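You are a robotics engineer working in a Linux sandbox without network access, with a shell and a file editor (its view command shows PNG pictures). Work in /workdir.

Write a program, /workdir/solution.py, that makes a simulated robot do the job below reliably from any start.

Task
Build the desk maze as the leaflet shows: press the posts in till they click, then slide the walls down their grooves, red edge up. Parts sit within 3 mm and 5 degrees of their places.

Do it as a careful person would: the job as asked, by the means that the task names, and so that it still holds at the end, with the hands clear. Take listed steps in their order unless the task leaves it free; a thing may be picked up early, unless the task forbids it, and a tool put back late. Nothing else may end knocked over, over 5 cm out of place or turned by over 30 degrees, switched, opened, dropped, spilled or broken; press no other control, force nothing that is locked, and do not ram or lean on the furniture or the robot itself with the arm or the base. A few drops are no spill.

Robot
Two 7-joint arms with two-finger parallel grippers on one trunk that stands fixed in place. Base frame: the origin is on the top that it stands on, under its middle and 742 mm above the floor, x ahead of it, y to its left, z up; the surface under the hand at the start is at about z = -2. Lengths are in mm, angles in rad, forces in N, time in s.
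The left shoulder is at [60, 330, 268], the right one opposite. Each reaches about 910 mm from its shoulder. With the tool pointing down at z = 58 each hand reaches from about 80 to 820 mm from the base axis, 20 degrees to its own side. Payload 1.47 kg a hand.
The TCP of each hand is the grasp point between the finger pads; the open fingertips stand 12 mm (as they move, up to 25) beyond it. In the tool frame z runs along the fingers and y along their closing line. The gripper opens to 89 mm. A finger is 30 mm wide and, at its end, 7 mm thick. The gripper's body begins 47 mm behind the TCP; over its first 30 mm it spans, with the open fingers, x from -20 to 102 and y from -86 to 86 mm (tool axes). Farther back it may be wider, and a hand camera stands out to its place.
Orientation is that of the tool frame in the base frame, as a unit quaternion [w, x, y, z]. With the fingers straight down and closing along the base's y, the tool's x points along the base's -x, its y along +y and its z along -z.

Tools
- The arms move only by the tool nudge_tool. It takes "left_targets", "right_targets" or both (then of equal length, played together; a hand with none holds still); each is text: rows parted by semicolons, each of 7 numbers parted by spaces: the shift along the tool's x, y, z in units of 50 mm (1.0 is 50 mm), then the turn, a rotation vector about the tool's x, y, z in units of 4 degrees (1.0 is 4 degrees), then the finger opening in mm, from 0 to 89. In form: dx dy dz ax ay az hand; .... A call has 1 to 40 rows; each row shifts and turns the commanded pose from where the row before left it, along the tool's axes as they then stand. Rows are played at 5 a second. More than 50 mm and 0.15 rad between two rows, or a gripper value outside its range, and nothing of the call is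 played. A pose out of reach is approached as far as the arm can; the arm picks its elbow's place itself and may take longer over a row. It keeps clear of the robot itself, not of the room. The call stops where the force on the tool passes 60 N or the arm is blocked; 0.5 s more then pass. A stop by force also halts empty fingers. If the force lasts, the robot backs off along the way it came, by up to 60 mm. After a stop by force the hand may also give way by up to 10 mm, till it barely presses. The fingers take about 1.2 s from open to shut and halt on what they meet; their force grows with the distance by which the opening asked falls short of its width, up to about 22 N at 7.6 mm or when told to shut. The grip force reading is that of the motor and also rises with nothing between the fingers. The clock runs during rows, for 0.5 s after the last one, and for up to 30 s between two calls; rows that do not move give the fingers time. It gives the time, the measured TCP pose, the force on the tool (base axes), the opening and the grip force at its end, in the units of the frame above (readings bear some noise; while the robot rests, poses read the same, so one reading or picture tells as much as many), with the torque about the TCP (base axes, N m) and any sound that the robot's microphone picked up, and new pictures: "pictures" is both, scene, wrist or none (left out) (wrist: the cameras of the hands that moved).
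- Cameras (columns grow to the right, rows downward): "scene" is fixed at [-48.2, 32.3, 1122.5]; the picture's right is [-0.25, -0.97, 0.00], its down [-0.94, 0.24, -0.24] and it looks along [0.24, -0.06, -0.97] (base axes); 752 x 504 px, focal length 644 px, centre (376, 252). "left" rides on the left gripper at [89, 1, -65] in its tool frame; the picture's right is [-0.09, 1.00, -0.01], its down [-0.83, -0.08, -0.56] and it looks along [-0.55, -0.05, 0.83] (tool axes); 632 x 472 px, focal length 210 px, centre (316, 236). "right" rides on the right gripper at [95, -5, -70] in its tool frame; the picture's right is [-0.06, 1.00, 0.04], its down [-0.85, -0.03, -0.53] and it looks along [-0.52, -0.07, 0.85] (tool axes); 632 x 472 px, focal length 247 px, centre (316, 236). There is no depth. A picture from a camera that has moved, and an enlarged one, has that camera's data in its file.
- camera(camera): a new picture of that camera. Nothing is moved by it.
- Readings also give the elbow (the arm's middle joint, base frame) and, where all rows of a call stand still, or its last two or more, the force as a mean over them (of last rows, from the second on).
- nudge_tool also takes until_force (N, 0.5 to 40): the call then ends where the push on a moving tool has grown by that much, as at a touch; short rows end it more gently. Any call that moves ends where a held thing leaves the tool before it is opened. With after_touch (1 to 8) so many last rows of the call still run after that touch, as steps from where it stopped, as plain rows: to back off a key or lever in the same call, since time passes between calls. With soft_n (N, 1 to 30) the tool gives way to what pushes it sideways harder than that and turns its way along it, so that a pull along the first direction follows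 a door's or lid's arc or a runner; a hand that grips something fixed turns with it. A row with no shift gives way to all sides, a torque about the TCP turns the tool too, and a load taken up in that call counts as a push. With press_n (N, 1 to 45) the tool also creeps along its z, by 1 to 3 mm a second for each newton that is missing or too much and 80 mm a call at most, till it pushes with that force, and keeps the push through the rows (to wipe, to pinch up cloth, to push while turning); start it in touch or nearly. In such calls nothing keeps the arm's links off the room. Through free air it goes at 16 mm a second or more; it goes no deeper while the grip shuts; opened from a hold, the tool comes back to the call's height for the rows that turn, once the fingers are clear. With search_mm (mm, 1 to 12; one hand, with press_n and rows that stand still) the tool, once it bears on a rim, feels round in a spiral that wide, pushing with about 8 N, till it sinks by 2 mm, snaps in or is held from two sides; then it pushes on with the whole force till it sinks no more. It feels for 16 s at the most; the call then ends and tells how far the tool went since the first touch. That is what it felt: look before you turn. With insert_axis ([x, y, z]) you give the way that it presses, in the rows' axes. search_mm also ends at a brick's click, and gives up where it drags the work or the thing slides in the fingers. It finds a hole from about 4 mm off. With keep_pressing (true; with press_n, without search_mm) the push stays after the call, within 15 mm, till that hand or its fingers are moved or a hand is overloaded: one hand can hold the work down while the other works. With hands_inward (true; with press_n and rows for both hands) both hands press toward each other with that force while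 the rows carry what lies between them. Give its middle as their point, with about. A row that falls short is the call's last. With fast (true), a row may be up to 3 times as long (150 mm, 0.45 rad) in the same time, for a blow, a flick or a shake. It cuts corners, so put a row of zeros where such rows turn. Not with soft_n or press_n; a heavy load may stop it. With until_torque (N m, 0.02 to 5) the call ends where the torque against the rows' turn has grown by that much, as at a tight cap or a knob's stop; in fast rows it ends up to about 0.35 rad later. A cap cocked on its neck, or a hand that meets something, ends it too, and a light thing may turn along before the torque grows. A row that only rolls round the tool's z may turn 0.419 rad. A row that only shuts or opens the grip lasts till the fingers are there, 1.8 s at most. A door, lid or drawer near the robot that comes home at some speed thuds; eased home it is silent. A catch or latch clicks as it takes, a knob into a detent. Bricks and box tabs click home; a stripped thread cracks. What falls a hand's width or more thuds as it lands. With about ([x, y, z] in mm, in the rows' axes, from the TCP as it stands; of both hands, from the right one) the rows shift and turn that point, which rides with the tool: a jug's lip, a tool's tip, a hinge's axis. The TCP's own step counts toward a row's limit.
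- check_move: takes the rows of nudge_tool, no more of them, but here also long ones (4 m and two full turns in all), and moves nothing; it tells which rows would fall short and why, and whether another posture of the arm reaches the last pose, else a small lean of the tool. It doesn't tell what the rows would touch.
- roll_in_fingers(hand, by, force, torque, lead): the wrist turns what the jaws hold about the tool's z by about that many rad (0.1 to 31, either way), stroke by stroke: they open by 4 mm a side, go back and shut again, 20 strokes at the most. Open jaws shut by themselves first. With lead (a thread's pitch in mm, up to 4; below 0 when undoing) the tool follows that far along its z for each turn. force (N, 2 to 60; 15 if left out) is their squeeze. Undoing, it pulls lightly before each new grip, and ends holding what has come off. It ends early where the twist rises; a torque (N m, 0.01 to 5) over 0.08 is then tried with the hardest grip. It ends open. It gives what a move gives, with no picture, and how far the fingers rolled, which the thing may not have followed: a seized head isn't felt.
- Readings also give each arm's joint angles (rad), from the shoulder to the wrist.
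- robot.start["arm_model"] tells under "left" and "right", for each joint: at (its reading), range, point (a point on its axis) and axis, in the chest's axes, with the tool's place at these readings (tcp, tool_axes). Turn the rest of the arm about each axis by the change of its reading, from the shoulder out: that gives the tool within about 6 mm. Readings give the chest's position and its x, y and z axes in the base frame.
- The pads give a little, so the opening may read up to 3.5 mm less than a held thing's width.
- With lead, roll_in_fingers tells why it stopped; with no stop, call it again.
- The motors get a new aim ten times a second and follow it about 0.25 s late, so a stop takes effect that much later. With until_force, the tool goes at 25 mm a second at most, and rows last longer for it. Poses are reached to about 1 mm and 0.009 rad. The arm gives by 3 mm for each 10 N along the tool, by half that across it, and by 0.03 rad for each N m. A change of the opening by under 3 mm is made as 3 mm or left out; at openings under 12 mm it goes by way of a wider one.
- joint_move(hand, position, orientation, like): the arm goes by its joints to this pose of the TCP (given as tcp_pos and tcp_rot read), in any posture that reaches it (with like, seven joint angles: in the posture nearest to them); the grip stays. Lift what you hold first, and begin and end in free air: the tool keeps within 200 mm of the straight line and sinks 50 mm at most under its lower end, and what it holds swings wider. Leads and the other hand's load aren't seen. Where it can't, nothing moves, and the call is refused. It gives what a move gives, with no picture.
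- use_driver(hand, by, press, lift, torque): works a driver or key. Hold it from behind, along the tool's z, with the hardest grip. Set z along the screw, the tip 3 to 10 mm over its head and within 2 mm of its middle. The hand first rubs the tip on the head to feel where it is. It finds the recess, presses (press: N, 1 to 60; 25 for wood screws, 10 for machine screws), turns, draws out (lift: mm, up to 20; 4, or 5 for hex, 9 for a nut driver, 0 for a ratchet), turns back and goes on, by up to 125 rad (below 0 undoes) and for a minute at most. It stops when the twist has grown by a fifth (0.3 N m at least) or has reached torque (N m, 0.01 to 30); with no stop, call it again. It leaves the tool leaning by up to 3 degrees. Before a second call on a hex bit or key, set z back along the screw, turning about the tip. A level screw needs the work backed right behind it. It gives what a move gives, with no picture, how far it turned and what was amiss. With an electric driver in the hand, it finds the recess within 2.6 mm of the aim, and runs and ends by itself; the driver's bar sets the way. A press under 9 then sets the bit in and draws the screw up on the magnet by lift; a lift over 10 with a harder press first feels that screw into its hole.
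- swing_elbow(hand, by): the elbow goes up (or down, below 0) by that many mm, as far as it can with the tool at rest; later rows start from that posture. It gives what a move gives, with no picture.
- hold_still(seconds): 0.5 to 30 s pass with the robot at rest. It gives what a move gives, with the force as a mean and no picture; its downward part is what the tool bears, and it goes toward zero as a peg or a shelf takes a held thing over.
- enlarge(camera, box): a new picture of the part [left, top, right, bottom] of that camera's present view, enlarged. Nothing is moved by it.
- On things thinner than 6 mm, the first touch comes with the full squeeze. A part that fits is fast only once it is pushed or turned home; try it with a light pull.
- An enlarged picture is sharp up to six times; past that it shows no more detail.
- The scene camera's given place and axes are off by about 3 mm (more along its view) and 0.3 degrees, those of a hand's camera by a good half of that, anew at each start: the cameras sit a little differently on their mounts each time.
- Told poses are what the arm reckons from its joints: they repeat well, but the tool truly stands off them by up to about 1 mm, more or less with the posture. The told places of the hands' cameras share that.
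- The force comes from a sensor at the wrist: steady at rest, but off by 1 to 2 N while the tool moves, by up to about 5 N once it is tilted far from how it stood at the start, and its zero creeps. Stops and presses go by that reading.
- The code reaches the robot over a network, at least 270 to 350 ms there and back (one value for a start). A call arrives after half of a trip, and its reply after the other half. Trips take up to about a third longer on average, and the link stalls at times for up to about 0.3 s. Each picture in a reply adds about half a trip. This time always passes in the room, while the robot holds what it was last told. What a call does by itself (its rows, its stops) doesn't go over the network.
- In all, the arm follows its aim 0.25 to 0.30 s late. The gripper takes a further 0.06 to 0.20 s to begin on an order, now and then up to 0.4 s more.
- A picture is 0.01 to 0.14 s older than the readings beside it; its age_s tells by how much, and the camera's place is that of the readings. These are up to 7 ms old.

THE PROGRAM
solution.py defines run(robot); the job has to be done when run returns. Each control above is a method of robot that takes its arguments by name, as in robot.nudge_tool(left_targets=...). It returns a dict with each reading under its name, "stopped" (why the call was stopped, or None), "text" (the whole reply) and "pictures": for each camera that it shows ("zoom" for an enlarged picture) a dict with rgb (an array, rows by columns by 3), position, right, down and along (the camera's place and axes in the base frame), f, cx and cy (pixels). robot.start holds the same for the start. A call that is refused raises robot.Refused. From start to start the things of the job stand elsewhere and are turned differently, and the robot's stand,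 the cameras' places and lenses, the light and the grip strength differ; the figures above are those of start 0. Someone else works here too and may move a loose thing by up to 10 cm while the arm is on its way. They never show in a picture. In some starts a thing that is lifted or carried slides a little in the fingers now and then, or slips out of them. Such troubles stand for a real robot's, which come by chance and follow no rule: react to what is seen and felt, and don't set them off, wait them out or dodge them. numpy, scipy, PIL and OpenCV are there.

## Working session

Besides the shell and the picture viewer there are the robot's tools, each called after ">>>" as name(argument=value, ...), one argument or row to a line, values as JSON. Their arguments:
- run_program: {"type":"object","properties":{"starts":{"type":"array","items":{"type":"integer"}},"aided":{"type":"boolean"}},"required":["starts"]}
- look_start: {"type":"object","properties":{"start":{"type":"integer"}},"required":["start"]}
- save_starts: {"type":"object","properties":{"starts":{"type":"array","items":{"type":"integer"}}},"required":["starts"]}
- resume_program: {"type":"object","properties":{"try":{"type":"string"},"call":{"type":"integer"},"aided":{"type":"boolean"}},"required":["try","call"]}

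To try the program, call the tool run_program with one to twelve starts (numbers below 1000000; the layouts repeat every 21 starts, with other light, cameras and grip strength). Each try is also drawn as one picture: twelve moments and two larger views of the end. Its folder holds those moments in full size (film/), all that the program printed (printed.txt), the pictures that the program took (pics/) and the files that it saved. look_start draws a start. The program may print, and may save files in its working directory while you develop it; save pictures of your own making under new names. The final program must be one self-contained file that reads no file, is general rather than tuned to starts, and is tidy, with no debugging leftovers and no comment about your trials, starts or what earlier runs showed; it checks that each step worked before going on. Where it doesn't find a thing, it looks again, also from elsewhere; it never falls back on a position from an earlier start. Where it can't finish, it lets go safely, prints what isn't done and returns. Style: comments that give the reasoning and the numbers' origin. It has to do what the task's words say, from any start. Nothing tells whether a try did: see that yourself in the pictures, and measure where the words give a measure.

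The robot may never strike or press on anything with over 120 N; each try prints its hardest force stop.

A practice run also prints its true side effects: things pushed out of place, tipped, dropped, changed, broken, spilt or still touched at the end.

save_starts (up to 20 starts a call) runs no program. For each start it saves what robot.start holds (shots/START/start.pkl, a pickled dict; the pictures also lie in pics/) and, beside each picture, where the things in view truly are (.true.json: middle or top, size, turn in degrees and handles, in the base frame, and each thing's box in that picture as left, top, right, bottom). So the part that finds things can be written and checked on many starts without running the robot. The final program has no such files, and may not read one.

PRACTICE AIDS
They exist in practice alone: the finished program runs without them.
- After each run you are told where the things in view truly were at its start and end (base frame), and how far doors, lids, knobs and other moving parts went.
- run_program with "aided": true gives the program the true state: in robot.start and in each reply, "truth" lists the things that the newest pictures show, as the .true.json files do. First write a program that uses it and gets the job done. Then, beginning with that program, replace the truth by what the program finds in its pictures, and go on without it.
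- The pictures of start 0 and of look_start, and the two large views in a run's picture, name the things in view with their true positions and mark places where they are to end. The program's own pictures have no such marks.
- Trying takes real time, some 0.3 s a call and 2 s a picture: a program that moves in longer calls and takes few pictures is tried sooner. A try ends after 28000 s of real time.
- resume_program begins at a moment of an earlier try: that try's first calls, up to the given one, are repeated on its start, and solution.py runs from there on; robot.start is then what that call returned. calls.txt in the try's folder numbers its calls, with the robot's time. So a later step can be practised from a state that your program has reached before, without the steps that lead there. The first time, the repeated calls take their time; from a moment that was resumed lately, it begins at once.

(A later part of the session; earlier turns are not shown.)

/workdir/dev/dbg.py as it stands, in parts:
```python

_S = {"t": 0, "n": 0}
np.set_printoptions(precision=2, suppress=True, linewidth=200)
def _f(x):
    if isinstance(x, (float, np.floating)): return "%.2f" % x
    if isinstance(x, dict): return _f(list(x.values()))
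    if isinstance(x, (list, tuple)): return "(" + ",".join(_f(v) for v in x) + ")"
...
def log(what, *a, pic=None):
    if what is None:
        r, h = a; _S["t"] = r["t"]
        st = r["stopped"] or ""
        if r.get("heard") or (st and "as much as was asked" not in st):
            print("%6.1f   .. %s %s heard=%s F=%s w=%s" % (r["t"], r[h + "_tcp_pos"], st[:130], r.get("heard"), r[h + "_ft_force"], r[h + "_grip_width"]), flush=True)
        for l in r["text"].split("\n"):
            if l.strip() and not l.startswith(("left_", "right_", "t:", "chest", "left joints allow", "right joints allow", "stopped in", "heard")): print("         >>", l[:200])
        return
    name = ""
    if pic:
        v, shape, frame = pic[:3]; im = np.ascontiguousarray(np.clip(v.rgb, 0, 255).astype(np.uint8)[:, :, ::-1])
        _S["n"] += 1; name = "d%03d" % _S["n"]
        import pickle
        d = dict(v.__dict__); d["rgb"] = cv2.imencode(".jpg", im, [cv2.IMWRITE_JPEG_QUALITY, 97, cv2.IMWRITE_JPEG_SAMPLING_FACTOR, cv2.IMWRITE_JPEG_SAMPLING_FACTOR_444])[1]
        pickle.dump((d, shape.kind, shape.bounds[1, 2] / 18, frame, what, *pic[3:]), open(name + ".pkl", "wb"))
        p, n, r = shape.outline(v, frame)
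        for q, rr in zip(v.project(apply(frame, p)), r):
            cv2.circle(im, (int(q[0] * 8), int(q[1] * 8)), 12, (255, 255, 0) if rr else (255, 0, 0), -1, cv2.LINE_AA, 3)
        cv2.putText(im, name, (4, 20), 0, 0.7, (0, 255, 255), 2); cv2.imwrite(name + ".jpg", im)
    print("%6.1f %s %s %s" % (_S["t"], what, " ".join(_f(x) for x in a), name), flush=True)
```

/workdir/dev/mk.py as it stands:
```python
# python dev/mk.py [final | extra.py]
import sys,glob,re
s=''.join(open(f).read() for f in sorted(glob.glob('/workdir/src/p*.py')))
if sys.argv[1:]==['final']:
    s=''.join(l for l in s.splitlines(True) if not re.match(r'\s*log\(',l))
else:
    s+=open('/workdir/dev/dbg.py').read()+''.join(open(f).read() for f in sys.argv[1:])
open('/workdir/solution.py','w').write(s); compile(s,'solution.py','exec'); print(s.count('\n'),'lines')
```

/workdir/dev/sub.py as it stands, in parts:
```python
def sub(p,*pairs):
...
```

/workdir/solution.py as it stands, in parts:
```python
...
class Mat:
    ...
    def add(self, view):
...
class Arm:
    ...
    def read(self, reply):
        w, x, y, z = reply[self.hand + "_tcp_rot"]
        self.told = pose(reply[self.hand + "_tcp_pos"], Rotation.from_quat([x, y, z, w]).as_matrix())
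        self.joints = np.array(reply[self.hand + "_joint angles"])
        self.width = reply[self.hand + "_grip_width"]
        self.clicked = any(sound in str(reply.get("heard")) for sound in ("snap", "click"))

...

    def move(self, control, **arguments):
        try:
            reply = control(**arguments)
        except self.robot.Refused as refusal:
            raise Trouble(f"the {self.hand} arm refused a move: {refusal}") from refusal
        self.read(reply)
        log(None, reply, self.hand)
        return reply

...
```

```bash
cd /workdir; cat src/p6*.py src/p7*.py; cat dev/lib.py dev/sub.py dev/tile.py
```

```text
# --------------------------------------------------------------------------- the desk

SURE = 0.25  # parts lying free rate higher than this; labels, strips and shadows lower


class Part:
    """A loose part, or something that looks like one until it is seen close up."""

    def __init__(self, shape, frame):
        self.shape, self.frame = shape, frame
        self.distance = np.inf  # of the nearest camera that has seen it there
        self.rating = 0.0  # how much it looks like a part
        self.cost = 1.0  # of taking it, when last planned
        self.setbacks = 0  # while in a hand
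        self.failures = collections.Counter()  # by the traits of the grasps that failed on it

    @property
    def solid(self):
        return self.frame, self.shape.bounds


class Desk:
    """What is known of the things on the table."""

    def __init__(self, board, shoulders, views):
        self.board = board
        self.shapes = {"post": post_shape(board.scale), "wall": wall_shape(board.scale)}
        self.built = {"post": list(CORNERS), "wall": []}
        self.loose = []
        self.dismissed = []  # what has turned out not to be a part
        # The robot's fixed parts: the camera mast on its foot and bracket, and the arms' columns.
        self.stand = [*rod((-3, 0, 0), (-3, 0, 65), 52), (np.eye(4), box((-100, 70), 54, (60, 105))),
                      *rod((-15, 0, 100), (-45, 0, 900), 22)]
        for x, y, z in shoulders:
            self.stand += rod((x, y, 0), (x, y, 16), 63) + rod((x, y, 0), (x, y, z + 50), 50)
        self.mat = Mat(board)
        for view in views:
            self.mat.add(view)
        self.leaflet = find_leaflet(self.mat)

    def seat(self, kind, place):
        """The pose of a post at a node, or of a wall on an edge."""
        if kind == "post":
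            return self.board.at(place, HEIGHT / 2)
        return self.board.at(np.add(*place) / 2, HEIGHT / 2) @ turn(z=bearing(np.subtract(*place)))

    def maze(self):
        return [(self.seat(kind, place), self.shapes[kind].bounds)
                for kind, places in self.built.items() for place in places]

    def slab(self):
        return self.board.frame, self.board.scale * box(
            3 * PITCH + 2 * BOARD_RIM, 2 * PITCH + 2 * BOARD_RIM, (-BOARD_THICK, 0))

    def things(self, but=None):
        """All that a hand has to keep off, apart from the robot itself: table, board, then the rest."""
        table = self.mat.plane, box(3000, 3000, (-500, 0))
        return [table, self.slab(), grown(self.leaflet, 6), *self.maze(),
                *(part.solid for part in self.loose if part is not but and part.rating > SURE)]

    def level(self, point):
        """The height of what is under a point: the board or the table."""
        frame, bounds = self.slab()
        over = (np.abs(apply(inverse(frame), point)[:2]) < bounds[1, :2]).all()
        return self.board.z if over else self.board.table

    def dismiss(self, part):
        self.loose.remove(part)
        self.dismissed.append(part.frame)

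    def notice(self, view, centre, half, fallen=False):
        """Take note of the loose parts that a view shows within `half` of `centre`."""
        scale = self.board.scale
        self.mat.add(view)
        for level in (self.board.table, self.board.z)[:1 + fallen]:
            for frame in spot_walls(view, level, scale):
                self.enter(view, "wall", frame, level, 2.0)
            # kind, its length, width and height as it lies, and its pose in the frame of that bar
            ways = [("post", HEIGHT + 2, WIDTH, WIDTH, turn(y=np.pi / 2))]
            if fallen:
                ways = [("wall", WALL_BODY, HEIGHT, WIDTH, turn(x=np.pi / 2)),
                        ("wall", WALL_BODY, WIDTH, HEIGHT, turn(x=np.pi))] + ways
            for kind, length, width, height, lying in ways:
                top = (*centre[:2], level + (height - 4) * scale)
                for frame, contrast in spot_bars(view, top, half, length * scale, width * scale):
                    self.enter(view, kind, frame @ shift(z=(4 - height / 2) * scale) @ lying, level, contrast)

    def enter(self, view, kind, frame, level, contrast):
        """Add a sighting to the list of loose parts, unless something known accounts for it."""
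        shape, middle = self.shapes[kind], frame[:3, 3]
        distance = np.linalg.norm(view.eye - middle)
        known = [part for part in self.loose if part.shape is shape and apart(part.frame, frame) < 14]
        screens = [self.leaflet, *self.stand, *self.maze()]
        if kind == "post":
            screens += [part.solid for part in self.loose if part.shape is not shape]
        top = apply(frame, 1.1 * corners(shape.bounds))
        top = top[top[:, 2] > middle[2]]
        around = middle + np.array([(np.cos(a), np.sin(a), 0) for a in np.arange(24) * np.pi / 12]) * 32
        rating = contrast * (self.mat.bare(around).mean() ** 2 if level == self.board.table else 0.5)
        if (rating < 0.06 or self.level(middle) != level or distance > 1.7 * (view.eye[2] - middle[2])
                or not view.shows(top).all()
                or not view.shows(top.mean(0), [grown(solid, 3) for solid in screens]).all()):
            return
        if rating <= SURE and any(apart(other, frame) < 25 for other in self.dismissed):
            return
        part = known[0] if known else Part(shape, frame)
        if not known:
            self.loose.append(part)
        if distance < part.distance:
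            part.frame, part.distance = frame, distance
        part.rating = max(part.rating, rating)


# --------------------------------------------------------------------------- planning

# A way for an arm to get to a tool pose: straight down from `hover`, where its posture
# is `joints`, while the other arm stands in its resting place number `rest`.
Approach = collections.namedtuple("Approach", "cost arm tool hover joints rest")

# A grasp on a part as it lies: whether by its ends instead of its sides, half turns of
# the hand, its lean along the pads, how far off the middle, and the gap beside each finger.
Grasp = collections.namedtuple("Grasp", "endwise flip lean offset gap")


def upright(frame):
    """Which axis of a pose stands most upright."""
    return np.abs(frame[2, :3]).argmax()


def alike(a, b, within=0.5):
    """Whether two poses are turned about the same."""
    return np.linalg.norm(rotation_vector(inverse(a) @ b)) < within


def squared(shape, held):
    """A part's pose in the hand once the pads have turned it square and centred it."""
    closing = np.abs(held[1, :3]).argmax()
    normal = held[:3, closing] * np.sign(held[1, closing])
    axes = rotation(unit(np.cross(normal, (0, 1, 0))) * np.arccos(min(normal[1], 1))) @ held[:3, :3]
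    return pose((held[0, 3], -axes[1] @ shape.bounds.mean(0), held[2, 3]), axes)


def grasp_pose(part, grasp):
    """The tool's pose for a grasp, the width between the fingers, and the part's pose in the hand."""
    frame, bounds = part.frame, part.shape.bounds
    size = bounds[1] - bounds[0]
    thin, long = sorted({0, 1, 2} - {upright(frame)}, key=lambda k: size[k])
    closing, along = (long, thin) if grasp.endwise else (thin, long)
    point = frame[:3, 3] + grasp.offset * frame[:3, along] + bounds[:, closing].mean() * frame[:3, closing]
    # The fingers reach 18 mm down a tall part, and to just over the foot of a low one.
    half = np.abs(frame[2, :3]) @ (bounds[1] * (np.arange(3) != long))
    point[2] += max(half - 18, 1.2 - half + 15 * abs(np.sin(grasp.lean)))
    tool = downward(point, bearing(frame[:, along]) + grasp.flip * np.pi, grasp.lean)
    tool = tool @ shift(z=-fingertip(max(size[closing], 18)))
    return tool, size[closing], squared(part.shape, inverse(tool) @ frame)


def grasps(part):
    """The grasps worth trying on a part: [(cost, Grasp)]."""
    standing = upright(part.frame) == 2
    # A part that lies is taken at one end, which leaves room for the other hand.
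    offsets = {("wall", True): (0, 10, -10, 20, -20, 32, -32), ("wall", False): (30, -30, 38, -38, 0),
               ("post", True): (0, 8, -8), ("post", False): (-15, -19, -12, -9, 0, 15)}[part.shape.kind, standing]
    holds = [(False, offset, abs(offset - offsets[0]) / 60) for offset in offsets]
    if part.shape.kind == "post" and not standing:
        holds += [(True, offset, 1.0) for offset in (0, 11, -11)]
    leans = np.array([0, 8, -8, 15, -15, 25, -25, 38, -38][:9 if standing else 7]) * DEG
    return [(cost + abs(lean) * (3 if standing else 7) + (GAP - gap) / 6, Grasp(endwise, flip, lean, offset, gap))
            for (endwise, offset, cost), flip, lean, gap in itertools.product(holds, (0, 1), leans, (GAP, 3.0))]


def purchase(shape, held, width):
    """The area, in square mm, that a pad has in common with the side of the part's body."""
    x, z = np.mgrid[-14.5:15, -24.5:0]
    points = apply(inverse(held), np.stack([x, 0 * x, z + fingertip(width)], -1))
    return (np.abs(points) < shape.bounds[1]).all(-1).sum()


def handovers(shape, held, width):
    """Grips from the red side for a second hand: [(cost, its pose in the first hand's frame)]."""
    giver = hand_solids(np.eye(4), width + 2 * GAP) + finger_solids(np.eye(4), width)
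    depths, offsets, rolls = (((15, 12, 9), (0, 5, -5), 4) if shape.kind == "post"
                              else ((18,), (0, 10, -10, 20, -20), 2))
    options = []
    for depth, offset, roll in itertools.product(depths, offsets, range(rolls)):
        taker = (held @ turn(z=roll * 2 * np.pi / rolls) @ shift(offset, 0, shape.bounds[1, 2] - depth)
                 @ turn(y=np.pi) @ shift(z=-fingertip(WIDTH)))
        if abs(taker[2, 2]) < 0.7:  # the hands meet at 45 to 135 degrees
            opened = hand_solids(taker, np.ptp(shape.bounds[:, 1]) + 2 * GAP)
            if clearance(giver, opened[:4] + [grown(solid, 5) for solid in opened[4:]]) > 2.5:
                options.append(((depths[0] - depth) / 4 + abs(offset) / 15 + 1 - abs(taker[1, 1]), taker))
    return sorted(options, key=lambda option: option[0])


def fit_to_build(shape, held):
    """Whether a part is held from its red side and squarely enough to be put in."""
    lean, offset = (17 * DEG, 23) if shape.kind == "wall" else (35 * DEG, 25)
    return held[2, 2] < -np.cos(lean) and abs(held[0, 3]) < offset


class Planner:
    """Chooses grasps and postures that keep the arms clear of the desk and of each other."""

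    def __init__(self, arms):
        self.arms = arms
        self.desk = None
        self.passing_costs = {}
        self.rests = {hand: [] for hand in HANDS}
        for hand, outward in itertools.product(HANDS, np.array([15, 45, 75]) * DEG):
            chain = arms[hand].chain
            place = apply(shift(*chain.shoulder[:2]) @ turn(z=SIDE[hand] * outward), (250, 0, 300))
            tool = downward(place, SIDE[hand] * (outward - 105 * DEG))
            self.rests[hand].append((tool, chain.posture(tool)))

    def body(self, arm, joints):
        """Solids of a whole arm in a posture."""
        return sum(arm.chain.links(joints), hand_solids(arm.chain.forward(joints)[0], WIDE))

    def approach(self, arm, tool, opening, lift=None, limit=np.inf):
        """The cheapest Approach to a tool pose, or None if none costs less than `limit`."""
        desk = self.desk
        hover = shift(z=desk.board.table + HOVER - tool[2, 3] if lift is None else lift) @ tool
        hands = hand_solids(tool, opening) + hand_solids(hover, opening)
        other, best = self.arms[OTHER[arm.hand]], None
        for twist in (0.0, 2.8, -2.8):  # with its wrist turned over, an arm reaches closer to its own column
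            low = arm.chain.posture(tool, twist) if abs(twist) / 2 < limit else None
            high = None if low is None else arm.chain.solve(hover, low)
            if high is None:
                continue
            moving, room = list(hands), []
            for joints, place in ((low, tool), (high, hover)):
                upper, lower = arm.chain.links(joints)
                room.append(clearance(hand_solids(place, opening), upper))
                moving += lower
            room += [clearance(moving, desk.stand), clearance(moving, [desk.leaflet]) + 15]
            for rest, (_, posture) in enumerate(self.rests[other.hand]):
                least = min(*room, clearance(moving, self.body(other, posture)))
                cost = (abs(twist) / 2 + abs(low[2]) + 0.3 * rest + max(20 - least, 0) / 5
                        + 2 * max(abs(low[6]) - 2.7, 0) + max(1.6 - low[3], 0))
                if least > 0 and cost < limit:
                    best, limit = Approach(cost, arm, tool, hover, high, rest), cost
                if least == min(room):
                    break
        return best

    def finger_cost(self, part, tool, opening):
        """What speaks against lowering the open hand over a part; infinite if it would touch."""
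        desk = self.desk
        things = desk.things(but=part)
        hand = hand_solids(tool, opening)
        if clearance(hand, things) < 0.3:
            return np.inf
        on_table = desk.level(part.frame[:3, 3]) == desk.board.table
        tips = apply(tool, [(x, side * (opening / 2 + y), fingertip(opening))
                            for x in range(-16, 17, 4) for side in (-1, 1) for y in (2, 5, 8)])
        clutter = 1 - desk.mat.bare(tips).mean() if on_table and tips[:, 2].min() < desk.board.z - 4 else 0
        return max(5 - clearance(hand, things[2 - on_table:]), 0) / 2 + 3 * clutter

    def pick(self, part, limit, hovering=None):
        """The cheapest way under `limit` to take a part, as (Approach, Grasp), or None.

        An arm that is `hovering` over the part already is favoured, turned as it is.
        """
        choices = []
        for hand, (cost, grasp) in itertools.product(HANDS, grasps(part)):
            far = np.linalg.norm(part.frame[:2, 3] - self.arms[hand].chain.shoulder[:2]) / 500
            failed = sum(part.failures[trait] for trait in (hand, *enumerate(grasp), (hand, grasp)))
            choices.append((cost + far + failed, hand, grasp))
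        best = None
        for cost, hand, grasp in sorted(choices):
            if cost >= limit:
                break
            tool, width, held = grasp_pose(part, grasp)
            opening = width + 2 * grasp.gap
            cost += max(120 / (purchase(part.shape, held, width) + 1) - 1, 0) ** 2 * 4
            cost += 1.2 * (hovering is not None and not (hovering.hand == hand and alike(hovering.tool, tool)))
            cost += self.finger_cost(part, tool, opening) if cost < limit else 0
            if cost < limit and not fit_to_build(part.shape, held):
                # It needs the other hand or, failing that, has to be set down and taken anew.
                key = part.shape.kind, tuple(np.round(held[:3] * (10, 10, 10, 1)).flat)
                if key not in self.passing_costs:
                    self.passing_costs[key] = min([4, *(extra for extra, _ in handovers(part.shape, held, width))])
                cost += self.passing_costs[key]
            way = self.approach(self.arms[hand], tool, opening, limit=limit - cost) if cost < limit else None
            if way:
                best, limit = (way._replace(cost=cost + way.cost), grasp), cost + way.cost - 0.1
        return best

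    def placing(self, arm, place):
        """(Approach, the part's final pose) for putting in what the arm holds, or None."""
        kind, options = arm.part.shape.kind, []
        turns = 4 if kind == "post" else 2
        for k in range(turns if fit_to_build(arm.part.shape, arm.held) else 0):
            seat = self.desk.seat(kind, place) @ turn(z=k * 2 * np.pi / turns)
            tool = seat @ inverse(arm.held)
            way = self.approach(arm, tool, arm.width + 2 * GAP)
            if way and clearance(hand_solids(tool, arm.width + 2 * GAP), [self.desk.slab(), *self.desk.maze()]) > 1:
                options.append((way.cost + abs(way.joints[6] - arm.joints[6]) / 10, way, seat))
        return min(options, key=lambda option: option[0])[1:] if options else None

    def meeting(self, giver):
        """Approaches of the giving and of the taking hand for a hand-over, or None.

        The hands lean toward each other over the board, where nothing tall stands.
        """
        taker, options = self.arms[OTHER[giver.hand]], []
        for extra, relative in handovers(giver.part.shape, giver.held, giver.width)[:4]:
            down, across = unit(relative[:3, 2] + UP), SIDE[giver.hand] * unit(relative[:3, 2] - UP)
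            pair = pose(giver.held[:3, 3], np.column_stack([np.cross(down, across), across, -down]))
            for ahead, yaw in itertools.product((340, 300), (0, 0.35, -0.35)):
                tool = shift(ahead, 0, self.desk.board.table + HOVER) @ turn(z=yaw) @ inverse(pair)
                ways = (self.approach(giver, tool, giver.width, 0),
                        self.approach(taker, tool @ relative @ shift(z=-STAND_OFF), WIDTH + 2 * GAP, 0))
                both = hand_solids(tool, giver.width) + hand_solids(tool @ relative, WIDTH)
                if all(ways) and clearance(both, self.desk.things()) > 8:
                    options.append((extra + abs(yaw) + ways[0].cost + ways[1].cost, ways))
        return min(options, key=lambda option: option[0])[1] if options else None

    def viewpoint(self, point, height, heading):
        """An Approach from which an empty hand sees a point, facing near `heading`; or None."""
        hands = sorted(HANDS, key=lambda hand: -SIDE[hand] * point[1])
        for back, swerve, hand in itertools.product((0, 90, 180), (0, 1, -1, 2, -2, 3), hands):
            arm = self.arms[hand]
            tool = downward((*point[:2], self.desk.board.table + height), heading + swerve) @ shift(x=back)
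            arm.lens.frame = tool @ arm.bracket
            if not arm.part and arm.lens.shows(point, [self.desk.leaflet, *self.desk.stand], border=40).all():
                way = self.approach(arm, tool, WIDE, 0, limit=1.3)
                if way:
                    return way
        return None

    def route(self, arm, tool, joints):
        """How high to lift before and after a move by the joints: (start, end, the end's joints)."""
        things = self.desk.things()
        for height in (HOVER, HOVER + 60, HOVER + 120, HOVER + 180):
            start, end = (shift(z=max(self.desk.board.table + height - frame[2, 3], 0)) @ frame
                          for frame in (arm.tool, tool))
            first, last = arm.chain.solve(start, arm.joints), arm.chain.solve(end, joints)
            if first is None or last is None:
                continue
            room = [clearance(arm.solids(arm.chain.forward(between)[0]), things)
                    for between in np.linspace(first, last, 20)]
            if min(room) > min(20, room[0] - 2, room[-1] - 2):
                return start, end, last
        raise Trouble(f"the {arm.hand} arm has no clear way")

    def free_spot(self, arm):
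        """An Approach for setting the held part down level on bare mat, with room around it."""
        desk, shape = self.desk, arm.part.shape
        top = -np.eye(3)[upright(arm.held)] * np.sign(arm.held[2, upright(arm.held)])
        level = np.array([np.roll(top, 1), np.cross(top, np.roll(top, 1)), top])
        height = -(corners(shape.bounds) @ top).min()
        room = ndimage.distance_transform_edt(ndimage.binary_closing(desk.mat.seen, iterations=2)) * Mat.STEP
        spots = []
        for cell in np.argwhere(room[::15, ::15] > 45) * 15:
            point = apply(desk.mat.plane, [*(cell[::-1] * Mat.STEP - Mat.HALF), height])
            reach = min(np.linalg.norm(point[:2] - other.chain.shoulder[:2]) for other in self.arms.values())
            if 300 < reach < 520 and point[0] > 150:
                spots.append((np.linalg.norm(point - arm.tool[:3, 3]) - 8 * min(room[tuple(cell)], 70), *point))
        for (_, *point), yaw in itertools.product(sorted(spots), np.arange(4) * np.pi / 2):
            frame = shift(*point) @ turn(z=yaw) @ pose(axes=level)
            tool = frame @ inverse(arm.held)
            if clearance(arm.solids(tool, arm.width + 2 * GAP), desk.things()[1:]) > 20:
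                way = self.approach(arm, tool, arm.width + 2 * GAP, limit=1.3)
                if way:
                    return way
        raise Trouble("there is no free spot on the table")
import glob,pickle,sys,time,json
for _f in sorted(glob.glob('/workdir/src/p*.py')): exec(compile(open(_f).read(),_f,'exec'))
np.set_printoptions(precision=2,suppress=True,linewidth=170)
def data(s):
    L=pickle.load(open(f'/workdir/data/s{s}.pkl','rb')); V={}
    for k,p in L.items():
        if isinstance(p,dict):
            v=View(p); v.hand=k.split('_')[0]; v.tool=pose(*p['tcp']); V[k]=v
            v.screens=[(v.tool,b) for b in finger_boxes(89)] if 'finger_boxes' in globals() else [(v.tool,box(32,(s*43,s*62),(-50,13))) for s in(1,-1)]
    return L,V
def calib(s):
    L,V=data(s); z=np.mean([L[h+'_touch'][0][2] for h in HANDS])-fingertip(30)
    b=find_board(V['right_p1'],z) or find_board(V['left_p1'],z) or find_board(V['left_v1'],z)
    vs=[V[h+k] for h in HANDS for k in('_c0','_c180')]
    b,c=calibrate(vs,b,{h:L[h+'_touch'][0][2]-fingertip(30) if s!=36 else 7.5 for h in HANDS}); r=getattr(calibrate,'rms',0)
    for v in V.values(): v.frame=c[v.hand][0]@v.told@c[v.hand][1]
    return L,V,b,c,r
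def loadpic(f,c=np.eye(4)):
    f=f[:-4] if f.endswith('.png') else f
    p=json.load(open(f+'.json')); p['rgb']=cv2.imread(f+'.png')[:,:,::-1]; return View(p,np.eye(4),c)
def tile(ims,cols,out):
    h=max(i.shape[0] for i in ims); w=max(i.shape[1] for i in ims)
    ims=[cv2.copyMakeBorder(np.ascontiguousarray(np.clip(i,0,255).astype(np.uint8)[:,:,::-1]),0,h-i.shape[0],0,w-i.shape[1],0) for i in ims]
    while len(ims)%cols: ims.append(ims[0]*0)
    cv2.imwrite(out,np.vstack([np.hstack(ims[k:k+cols]) for k in range(0,len(ims),cols)]))
def rayv(v,uv):
    f=(np.array(uv,float)-v.centre)/v.f; return unit(v.frame[:3,:2]@f+v.frame[:3,2])
def tri(*obs):
    A=np.zeros((3,3));b=np.zeros(3)
    for v,uv in obs:
        d=rayv(v,uv);M=np.eye(3)-np.outer(d,d);A+=M;b+=M@v.eye
    return np.linalg.solve(A,b)
def draw(v,shape,frame,solids=(),im=None,col=None):
    im=np.ascontiguousarray(v.rgb.copy()) if im is None else im
    p,n,r=shape.outline(v,frame,solids)
    for q,rr in zip(v.project(apply(frame,p)),r):
        cv2.circle(im,(int(round(q[0]*8)),int(round(q[1]*8))),10,col or ((0,255,255) if rr else (0,0,255)),-1,cv2.LINE_AA,3)
    return im
class FakeArm:
    def __init__(s,st,h): s.hand=h; s.chain=Chain(st,h); s.part=None; s.joints=s.chain.rest; s.width=12
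    solids=Arm.solids
def fake(s):
    D=pickle.load(open('/workdir/data/desks.pkl','rb'))[s]; d=Desk.__new__(Desk); b=d.board=Board(*D['numbers'])
    d.shapes={"post":post_shape(b.scale),"wall":wall_shape(b.scale)}; d.built={"post":list(CORNERS),"wall":[]}; d.stand=D['stand']; d.leaflet=D['leaflet']; d.mat=Mat(b); d.mat.seen=D['seen']
    T=pickle.load(open(f'/workdir/data/s{s}.pkl','rb'))['truth']; d.loose=[]
    for t in T:
        if t['name']=='short wall': p=Part(d.shapes['wall'],shift(*t['centre'][:2],b.table+18*b.scale)@turn(z=t['yaw']*DEG)); p.rating=1; d.loose.append(p)
    for k,f,r in D['loose']:
        if k=='post' and r>0.24: p=Part(d.shapes['post'],f); p.rating=r; d.loose.append(p)
    st=pickle.load(open('/workdir/shots/0/start.pkl','rb')); pl=Planner({h:FakeArm(st,h) for h in HANDS}); pl.desk=d
    return d,pl
def sub(p,*pairs):
    import glob
    p=glob.glob('/workdir/src/'+p+'*')[0]; s=open(p).read()
    for a,b in pairs:
        if isinstance(a,tuple):
            assert s.count(a[0])==1,(p,a[0],s.count(a[0])); i=s.index(a[0]); j=s.index(a[1],i) if a[1] else len(s); s=s[:i]+b+s[j:]
        else:
            assert s.count(a)==1,(p,a,s.count(a)); s=s.replace(a,b)
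    open(p,'w').write(s)
import sys,cv2,numpy as np
out=sys.argv[1]; cols=int(sys.argv[2]); sc=float(sys.argv[3]); ims=[]
for f in sys.argv[4:]:
    im=cv2.imread(f); im=cv2.resize(im,None,fx=sc,fy=sc,interpolation=cv2.INTER_AREA if sc<1 else cv2.INTER_CUBIC)
    cv2.putText(im,f.split('/')[-1][:-4],(4,14),0,0.45,(0,255,255),1); ims.append(im)
h=max(i.shape[0] for i in ims); w=max(i.shape[1] for i in ims)
ims=[cv2.copyMakeBorder(i,0,h-i.shape[0],0,w-i.shape[1],0) for i in ims]
while len(ims)%cols: ims.append(ims[0]*0)
cv2.imwrite(out,np.vstack([np.hstack(ims[k:k+cols]) for k in range(0,len(ims),cols)]))
```

```bash
cd /workdir/dev; cat > chk.py <<'E'
import ast,builtins,sys,symtable
src=open('/workdir/solution.py').read(); t=ast.parse(src)
top=symtable.symtable(src,'s','exec'); G={s.get_name() for s in top.get_symbols() if s.is_assigned() or s.is_imported() or s.is_namespace()}|set(dir(builtins))
used=set()
def walk(tb):
    for s in tb.get_symbols():
        if s.is_global() and s.is_referenced():
            used.add(s.get_name())
            if s.get_name() not in G: print('undefined',s.get_name(),'in',tb.get_name())
        if tb.get_type()=='function' and s.is_local() and not s.is_referenced() and not s.get_name().startswith(('_','.')):
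            def free(tb,n): return any(any(x.get_name()==n and x.is_free() for x in c.get_symbols()) or free(c,n) for c in tb.get_children())
            if not free(tb,s.get_name()) and s.get_name()!='self': print('unused local',s.get_name(),'in',tb.get_name())
    for c in tb.get_children(): walk(c)
walk(top)
print('unused globals',sorted(G-used-set(dir(builtins))-{'run'}))
defs={n.name for n in ast.walk(t) if isinstance(n,ast.FunctionDef)}|{n.attr for n in ast.walk(t) if isinstance(n,ast.Attribute) and isinstance(n.ctx,ast.Store)}
import numpy as np,cv2,scipy.ndimage as nd,itertools,collections,copy
from scipy.spatial.transform import Rotation
known=set(sum([dir(x) for x in (np,np.ndarray,np.linalg,cv2,nd,itertools,collections,collections.Counter,copy,Rotation,list,dict,str,set)],[]))
loads={n.attr for n in ast.walk(t) if isinstance(n,ast.Attribute) and isinstance(n.ctx,ast.Load)}
print('unknown attrs',sorted(loads-defs-known)); print('unused defs',sorted(defs-loads-used-{n.id for n in ast.walk(t) if isinstance(n,ast.Name)}))
print('long lines',[i+1 for i,l in enumerate(src.split('\n')) if len(l)>120 and 'log(' not in l][:20])
E
python - <<'E'
from sub import sub
sub('p5',('''    def move(self, control''','''    def over(self, seat):
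        """How high the held part is over the pose that it is to have."""
        return (self.tool @ self.held - seat)[2, 3]

    def move(self, control'''))
s=open('dbg.py').read()
s=s.replace('"stopped in", "heard"','"stopped in", "heard", "head pan"')
s=s.replace('_S = {"t": 0, "n": 0}','''_S = {"t": 0, "n": 0}
import builtins
def print(*a, flush=False):
    with open("log.txt", "a") as f: builtins.print(*(a if flush else ("%6.1f !!" % _S["t"], *a)), file=f)
    if not flush and not str(a[0]).startswith("Trying"): builtins.print(*a)''')
open('dbg.py','w').write(s)
E
python mk.py; python chk.py; ls ../runs/012*; cat ../runs/012_start43/printed.txt | cut -c1-170 | head -50
```

```text
1755 lines
unused local radius in rod
unused local frame in rod
unused local colour in squares
unused local guess in calibrate
unused local middle in corrections
unused local grid in misfit
unused local scale in __init__
unused local half in post_shape
unused local close in fit_part
unused local to_base in spot_bars
unused local dim in spot_bars
unused local which in spot_bars
unused local tool in finger_solids
unused local tip in finger_solids
unused local half in finger_solids
unused local things in route
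unused local robot in __init__
unused local x in lambda
unused local view in slide_wall
unused local built in run
unused local n in log
unused globals ['siegelslopes']
unknown attrs ['HALF', 'Refused', 'STEP', '_replace', 'arm', 'camera', 'check_move', 'endwise', 'enlarge', 'gap', 'hover', 'joint_move', 'lean', 'nudge_tool', 'start', 'x']
unused defs ['__init__']
long lines [1740, 1742, 1749]
../runs/012_start42:
calls.txt
d001.jpg
d001.pkl
d002.jpg
d002.pkl
d003.jpg
d003.pkl
d004.jpg
d004.pkl
d005.jpg
d005.pkl
film
film.png
pics
printed.txt
solution.py

../runs/012_start43:
calls.txt
d001.jpg
d001.pkl
d002.jpg
d002.pkl
d003.jpg
d003.pkl
d004.jpg
d004.pkl
d005.jpg
d005.pkl
d006.jpg
d006.pkl
film
film.png
pics
printed.txt
solution.py

../runs/012_start45:
calls.txt
d001.jpg
d001.pkl
d002.jpg
d002.pkl
d003.jpg
d003.pkl
d004.jpg
d004.pkl
d005.jpg
d005.pkl
film
film.png
pics
printed.txt
solution.py
  83.8 board [358.0 -4.50 10.8 -1.68 0.98] (10.73,10.83) (([0.11 -0.42 0.05],[-0.29 0.09 -0.11]),([-0.11 0.42 -0.05],[0.36 -0.25 0.15])) 
  96.6 plan (((1,0),(1,1)),((2,1),(2,2))) 
  96.6 fetch post [329.0 309.9 0.96] 0.62 left 0.54 (False,0,0.00,-15,6.00) 0 [0.13 -0.57 0.00 2.84 0.00 0.87 -1.27] 
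 107.9 examine post [328.8 310.5 1.02] [-0.18 2.46 0.06] (0.91,0.29) d001
 107.9 take left 0.54 (False,0,0.00,-15,6.00) 0 
 118.5 gripped -0.56 11.60 11.78 [0.27 -0.18 -1.34] 
 125.3 inspect post 1.40 [0.69 -0.18 0.86] [0.01 0.19 -0.04] 0.59 d002
 125.3 inspect post 6.00 [1.76 -0.16 0.56] [0.01 -1.37 -0.09] 0.72 d003
 125.3 inspect post 16.00 [-4.32 -0.02 -0.72] [0.01 17.4 0.04] 0.70 d004
 139.3 taken 11.60 [-0.08 0.30 0.30] [0.03 -0.11 0.00] 
 149.1 inspect post 1.40 [-0.16 -0.11 -0.47] [0.01 0.08 -0.00] 0.46 d005
 149.1 inspect post 6.00 [0.53 -0.11 -2.50] [0.02 2.50 -0.02] 0.86 d006
 149.1 socket (1,0) [0.32 0.04 0.00] 
 154.1 settled [-0.02 -0.14 13.4] [0.01 0.08 0.31] 
Traceback (most recent call last):
  File "solution.py", line 1709, in run
    builder.build()
    ~~~~~~~~~~~~~^^
  File "solution.py", line 1689, in build
    self.put("post", node)
    ~~~~~~~~^^^^^^^^^^^^^^
  File "solution.py", line 1677, in put
    self.advance(kind, place)
    ~~~~~~~~~~~~^^^^^^^^^^^^^
  File "solution.py", line 1647, in advance
    (self.press_post if kind == "post" else self.slide_wall)(*placing, place)
    ~~~~~~~~~~~~~~~~~~~~~~~~~~~~~~~~~~~~~~~~~~~~~~~~~~~~~~~~^^^^^^^^^^^^^^^^^
  File "solution.py", line 1555, in press_post
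    arm.touch_down(arm.over(seat) + 2, force=4.0, step=2.0)
                   ^^^^^^^^
AttributeError: 'Arm' object has no attribute 'over'
```

```bash
cd /workdir/dev; sed -i '/^from scipy.stats import siegelslopes/d' ../src/p1_base.py; sed -i "s/if not free(tb,s.get_name()) and s.get_name()!='self': print.*/pass/" chk.py; python mk.py; R=../runs/012_start43; python tile.py ../view/a.png 2 1 $R/d002.jpg $R/d003.jpg $R/d005.jpg $R/d006.jpg
```

```text
1754 lines
```

View /workdir/view/a.png

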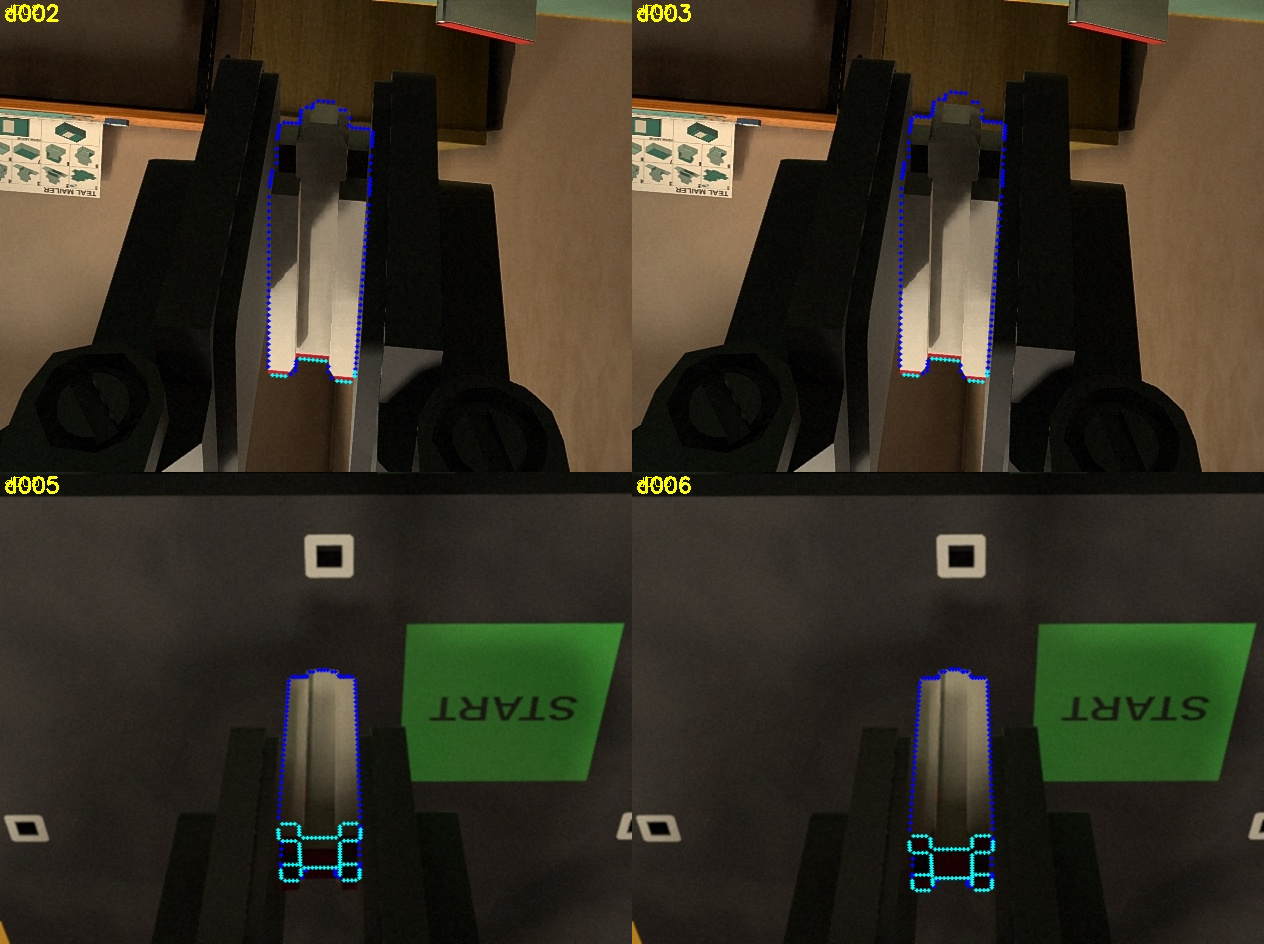

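>>> run_program(
  starts=[43,45],
  aided=true,
)

```text
start 43: the program ran to its end; ended at 595 s after 333 calls; force stops 0; side effects: dm post is still touched; picture: runs/013_start43/film.png
truly, at the start (base frame, mm): short wall middle [123.0, 42.0, 12.0], turned -128.0 degrees; short wall middle [215.0, -253.0, 12.0], turned -108.0 degrees; short wall middle [210.0, 258.0, 12.0], turned 1.0 degrees; short wall middle [165.0, -66.0, 12.0], turned -94.0 degrees; short wall middle [223.0, 499.0, 12.0], turned -54.0 degrees; short wall middle [583.0, 263.0, 12.0], turned -5.0 degrees; short wall middle [416.0, -282.0, 12.0], turned -100.0 degrees; short wall middle [413.0, 269.0, 12.0], turned -151.0 degrees; short wall middle [499.0, -298.0, 12.0], turned -167.0 degrees; short wall middle [183.0, 194.0, 12.0], turned -157.0 degrees; short wall middle [107.0, -234.0, 12.0], turned 0.0 degrees; grooved post middle [376.0, 183.0, 1.0], turned -177.0 degrees; grooved post middle [539.0, 400.0, 1.0], turned 161.0 degrees; grooved post middle [357.0, 438.0, 1.0], turned 93.0 degrees; grooved post middle [330.0, 307.0, 1.0], turned -90.0 degrees; grooved post middle [383.0, -251.0, 1.0], turned -139.0 degrees
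truly, at the end (base frame, mm): short wall middle [123.0, 42.0, 12.0], turned -128.0 degrees; short wall middle [215.0, -253.0, 12.0], turned -108.0 degrees; short wall middle [210.0, 258.0, 12.0], turned 1.0 degrees; short wall middle [165.0, -66.0, 12.0], turned -94.0 degrees; short wall middle [223.0, 499.0, 12.0], turned -54.0 degrees; short wall middle [583.0, 263.0, 12.0], turned -5.0 degrees; short wall middle [416.0, -282.0, 12.0], turned -100.0 degrees; short wall middle [413.0, 269.0, 12.0], turned -151.0 degrees; short wall middle [499.0, -298.0, 12.0], turned -167.0 degrees; short wall middle [183.0, 194.0, 12.0], turned -157.0 degrees; short wall middle [107.0, -234.0, 12.0], turned 0.0 degrees; grooved post middle [376.0, 183.0, 1.0], turned -177.0 degrees; grooved post middle [374.0, 136.0, 24.0], turned 174.0 degrees; grooved post middle [259.0, -40.0, 24.0], turned 173.0 degrees; grooved post middle [344.0, 58.0, 16.0], turned 85.0 degrees; grooved post middle [363.0, 42.0, 24.0], turned 173.0 degrees
         >> stopped (left hand): the held thing left the tool; the commanded pose is now the measured one
A post has slipped out of the left hand.
Not finished: the post at (3, 1) would not go in.
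Posts missing: [(3, 1), (1, 2), (2, 2)]
Walls missing: [((1, 0), (1, 1)), ((2, 1), (2, 2)), ((0, 2), (1, 2)), ((1, 2), (2, 2)), ((2, 2), (3, 2)), ((0, 0), (0, 1)), ((3, 0), (3, 1)), ((0, 1), (0, 2)), ((3, 1), (3, 2)), ((0, 0), (1, 0)), ((1, 0), (2, 0)), ((2, 0), (3, 0))]
The right hand stays where it is: the right arm refused a move: it found no way there; nothing moved

start 45: the program ran to its end; ended at 1095 s after 642 calls; force stops 0; side effects: dm wall is still touched; picture: runs/013_start45/film.png
truly, at the start (base frame, mm): short wall middle [230.0, 395.0, 12.0], turned 28.0 degrees; short wall middle [160.0, -80.0, 12.0], turned 156.0 degrees; short wall middle [201.0, 238.0, 12.0], turned -118.0 degrees; short wall middle [177.0, 36.0, 12.0], turned -105.0 degrees; short wall middle [596.0, 299.0, 12.0], turned 128.0 degrees; short wall middle [306.0, -180.0, 12.0], turned 93.0 degrees; short wall middle [281.0, 463.0, 12.0], turned 139.0 degrees; short wall middle [181.0, -219.0, 12.0], turned 114.0 degrees; short wall middle [462.0, 251.0, 12.0], turned -108.0 degrees; short wall middle [359.0, -422.0, 12.0], turned 173.0 degrees; short wall middle [279.0, 248.0, 12.0], turned 60.0 degrees; short wall middle [561.0, -236.0, 12.0], turned 31.0 degrees; grooved post middle [632.0, 461.0, 1.0], turned 104.0 degrees; grooved post middle [536.0, 368.0, 1.0], turned -109.0 degrees; grooved post middle [463.0, 484.0, 1.0], turned -62.0 degrees; grooved post middle [397.0, 287.0, 1.0], turned -165.0 degrees
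truly, at the end (base frame, mm): short wall middle [230.0, 395.0, 12.0], turned 28.0 degrees; short wall middle [408.0, -15.0, 27.0], turned 172.0 degrees; short wall middle [201.0, 237.0, 112.0], turned -117.0 degrees; short wall middle [446.0, -65.0, 27.0], turned -98.0 degrees; short wall middle [433.0, 161.0, 27.0], turned -8.0 degrees; short wall middle [470.0, 111.0, 27.0], turned 82.0 degrees; short wall middle [332.0, 85.0, 27.0], turned -8.0 degrees; short wall middle [181.0, -219.0, 12.0], turned 114.0 degrees; short wall middle [308.0, -91.0, 27.0], turned 172.0 degrees; short wall middle [458.0, 23.0, 27.0], turned -98.0 degrees; short wall middle [345.0, 173.0, 27.0], turned 172.0 degrees; short wall middle [396.0, -103.0, 27.0], turned 172.0 degrees; grooved post middle [352.0, -97.0, 23.0], turned 173.0 degrees; grooved post middle [364.0, -9.0, 23.0], turned 173.0 degrees; grooved post middle [288.0, 91.0, 23.0], turned 172.0 degrees; grooved post middle [376.0, 79.0, 23.0], turned 173.0 degrees
         >> the left tool went since the first touch: [-3.1, 0.4, -33.2]
         >> left hand out of reach, approached as far as the arm can: row 1 (row 1: the arm would meet the other arm; short by 17.0 mm and 0.0 rad)
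Not finished: the wall at ((0, 0), (1, 0)) would not go in.
Posts missing: []
Walls missing: [((0, 0), (1, 0)), ((1, 0), (2, 0)), ((2, 0), (3, 0))]
The left hand stays where it is: the left arm refused a move: it found no way there; nothing moved
```

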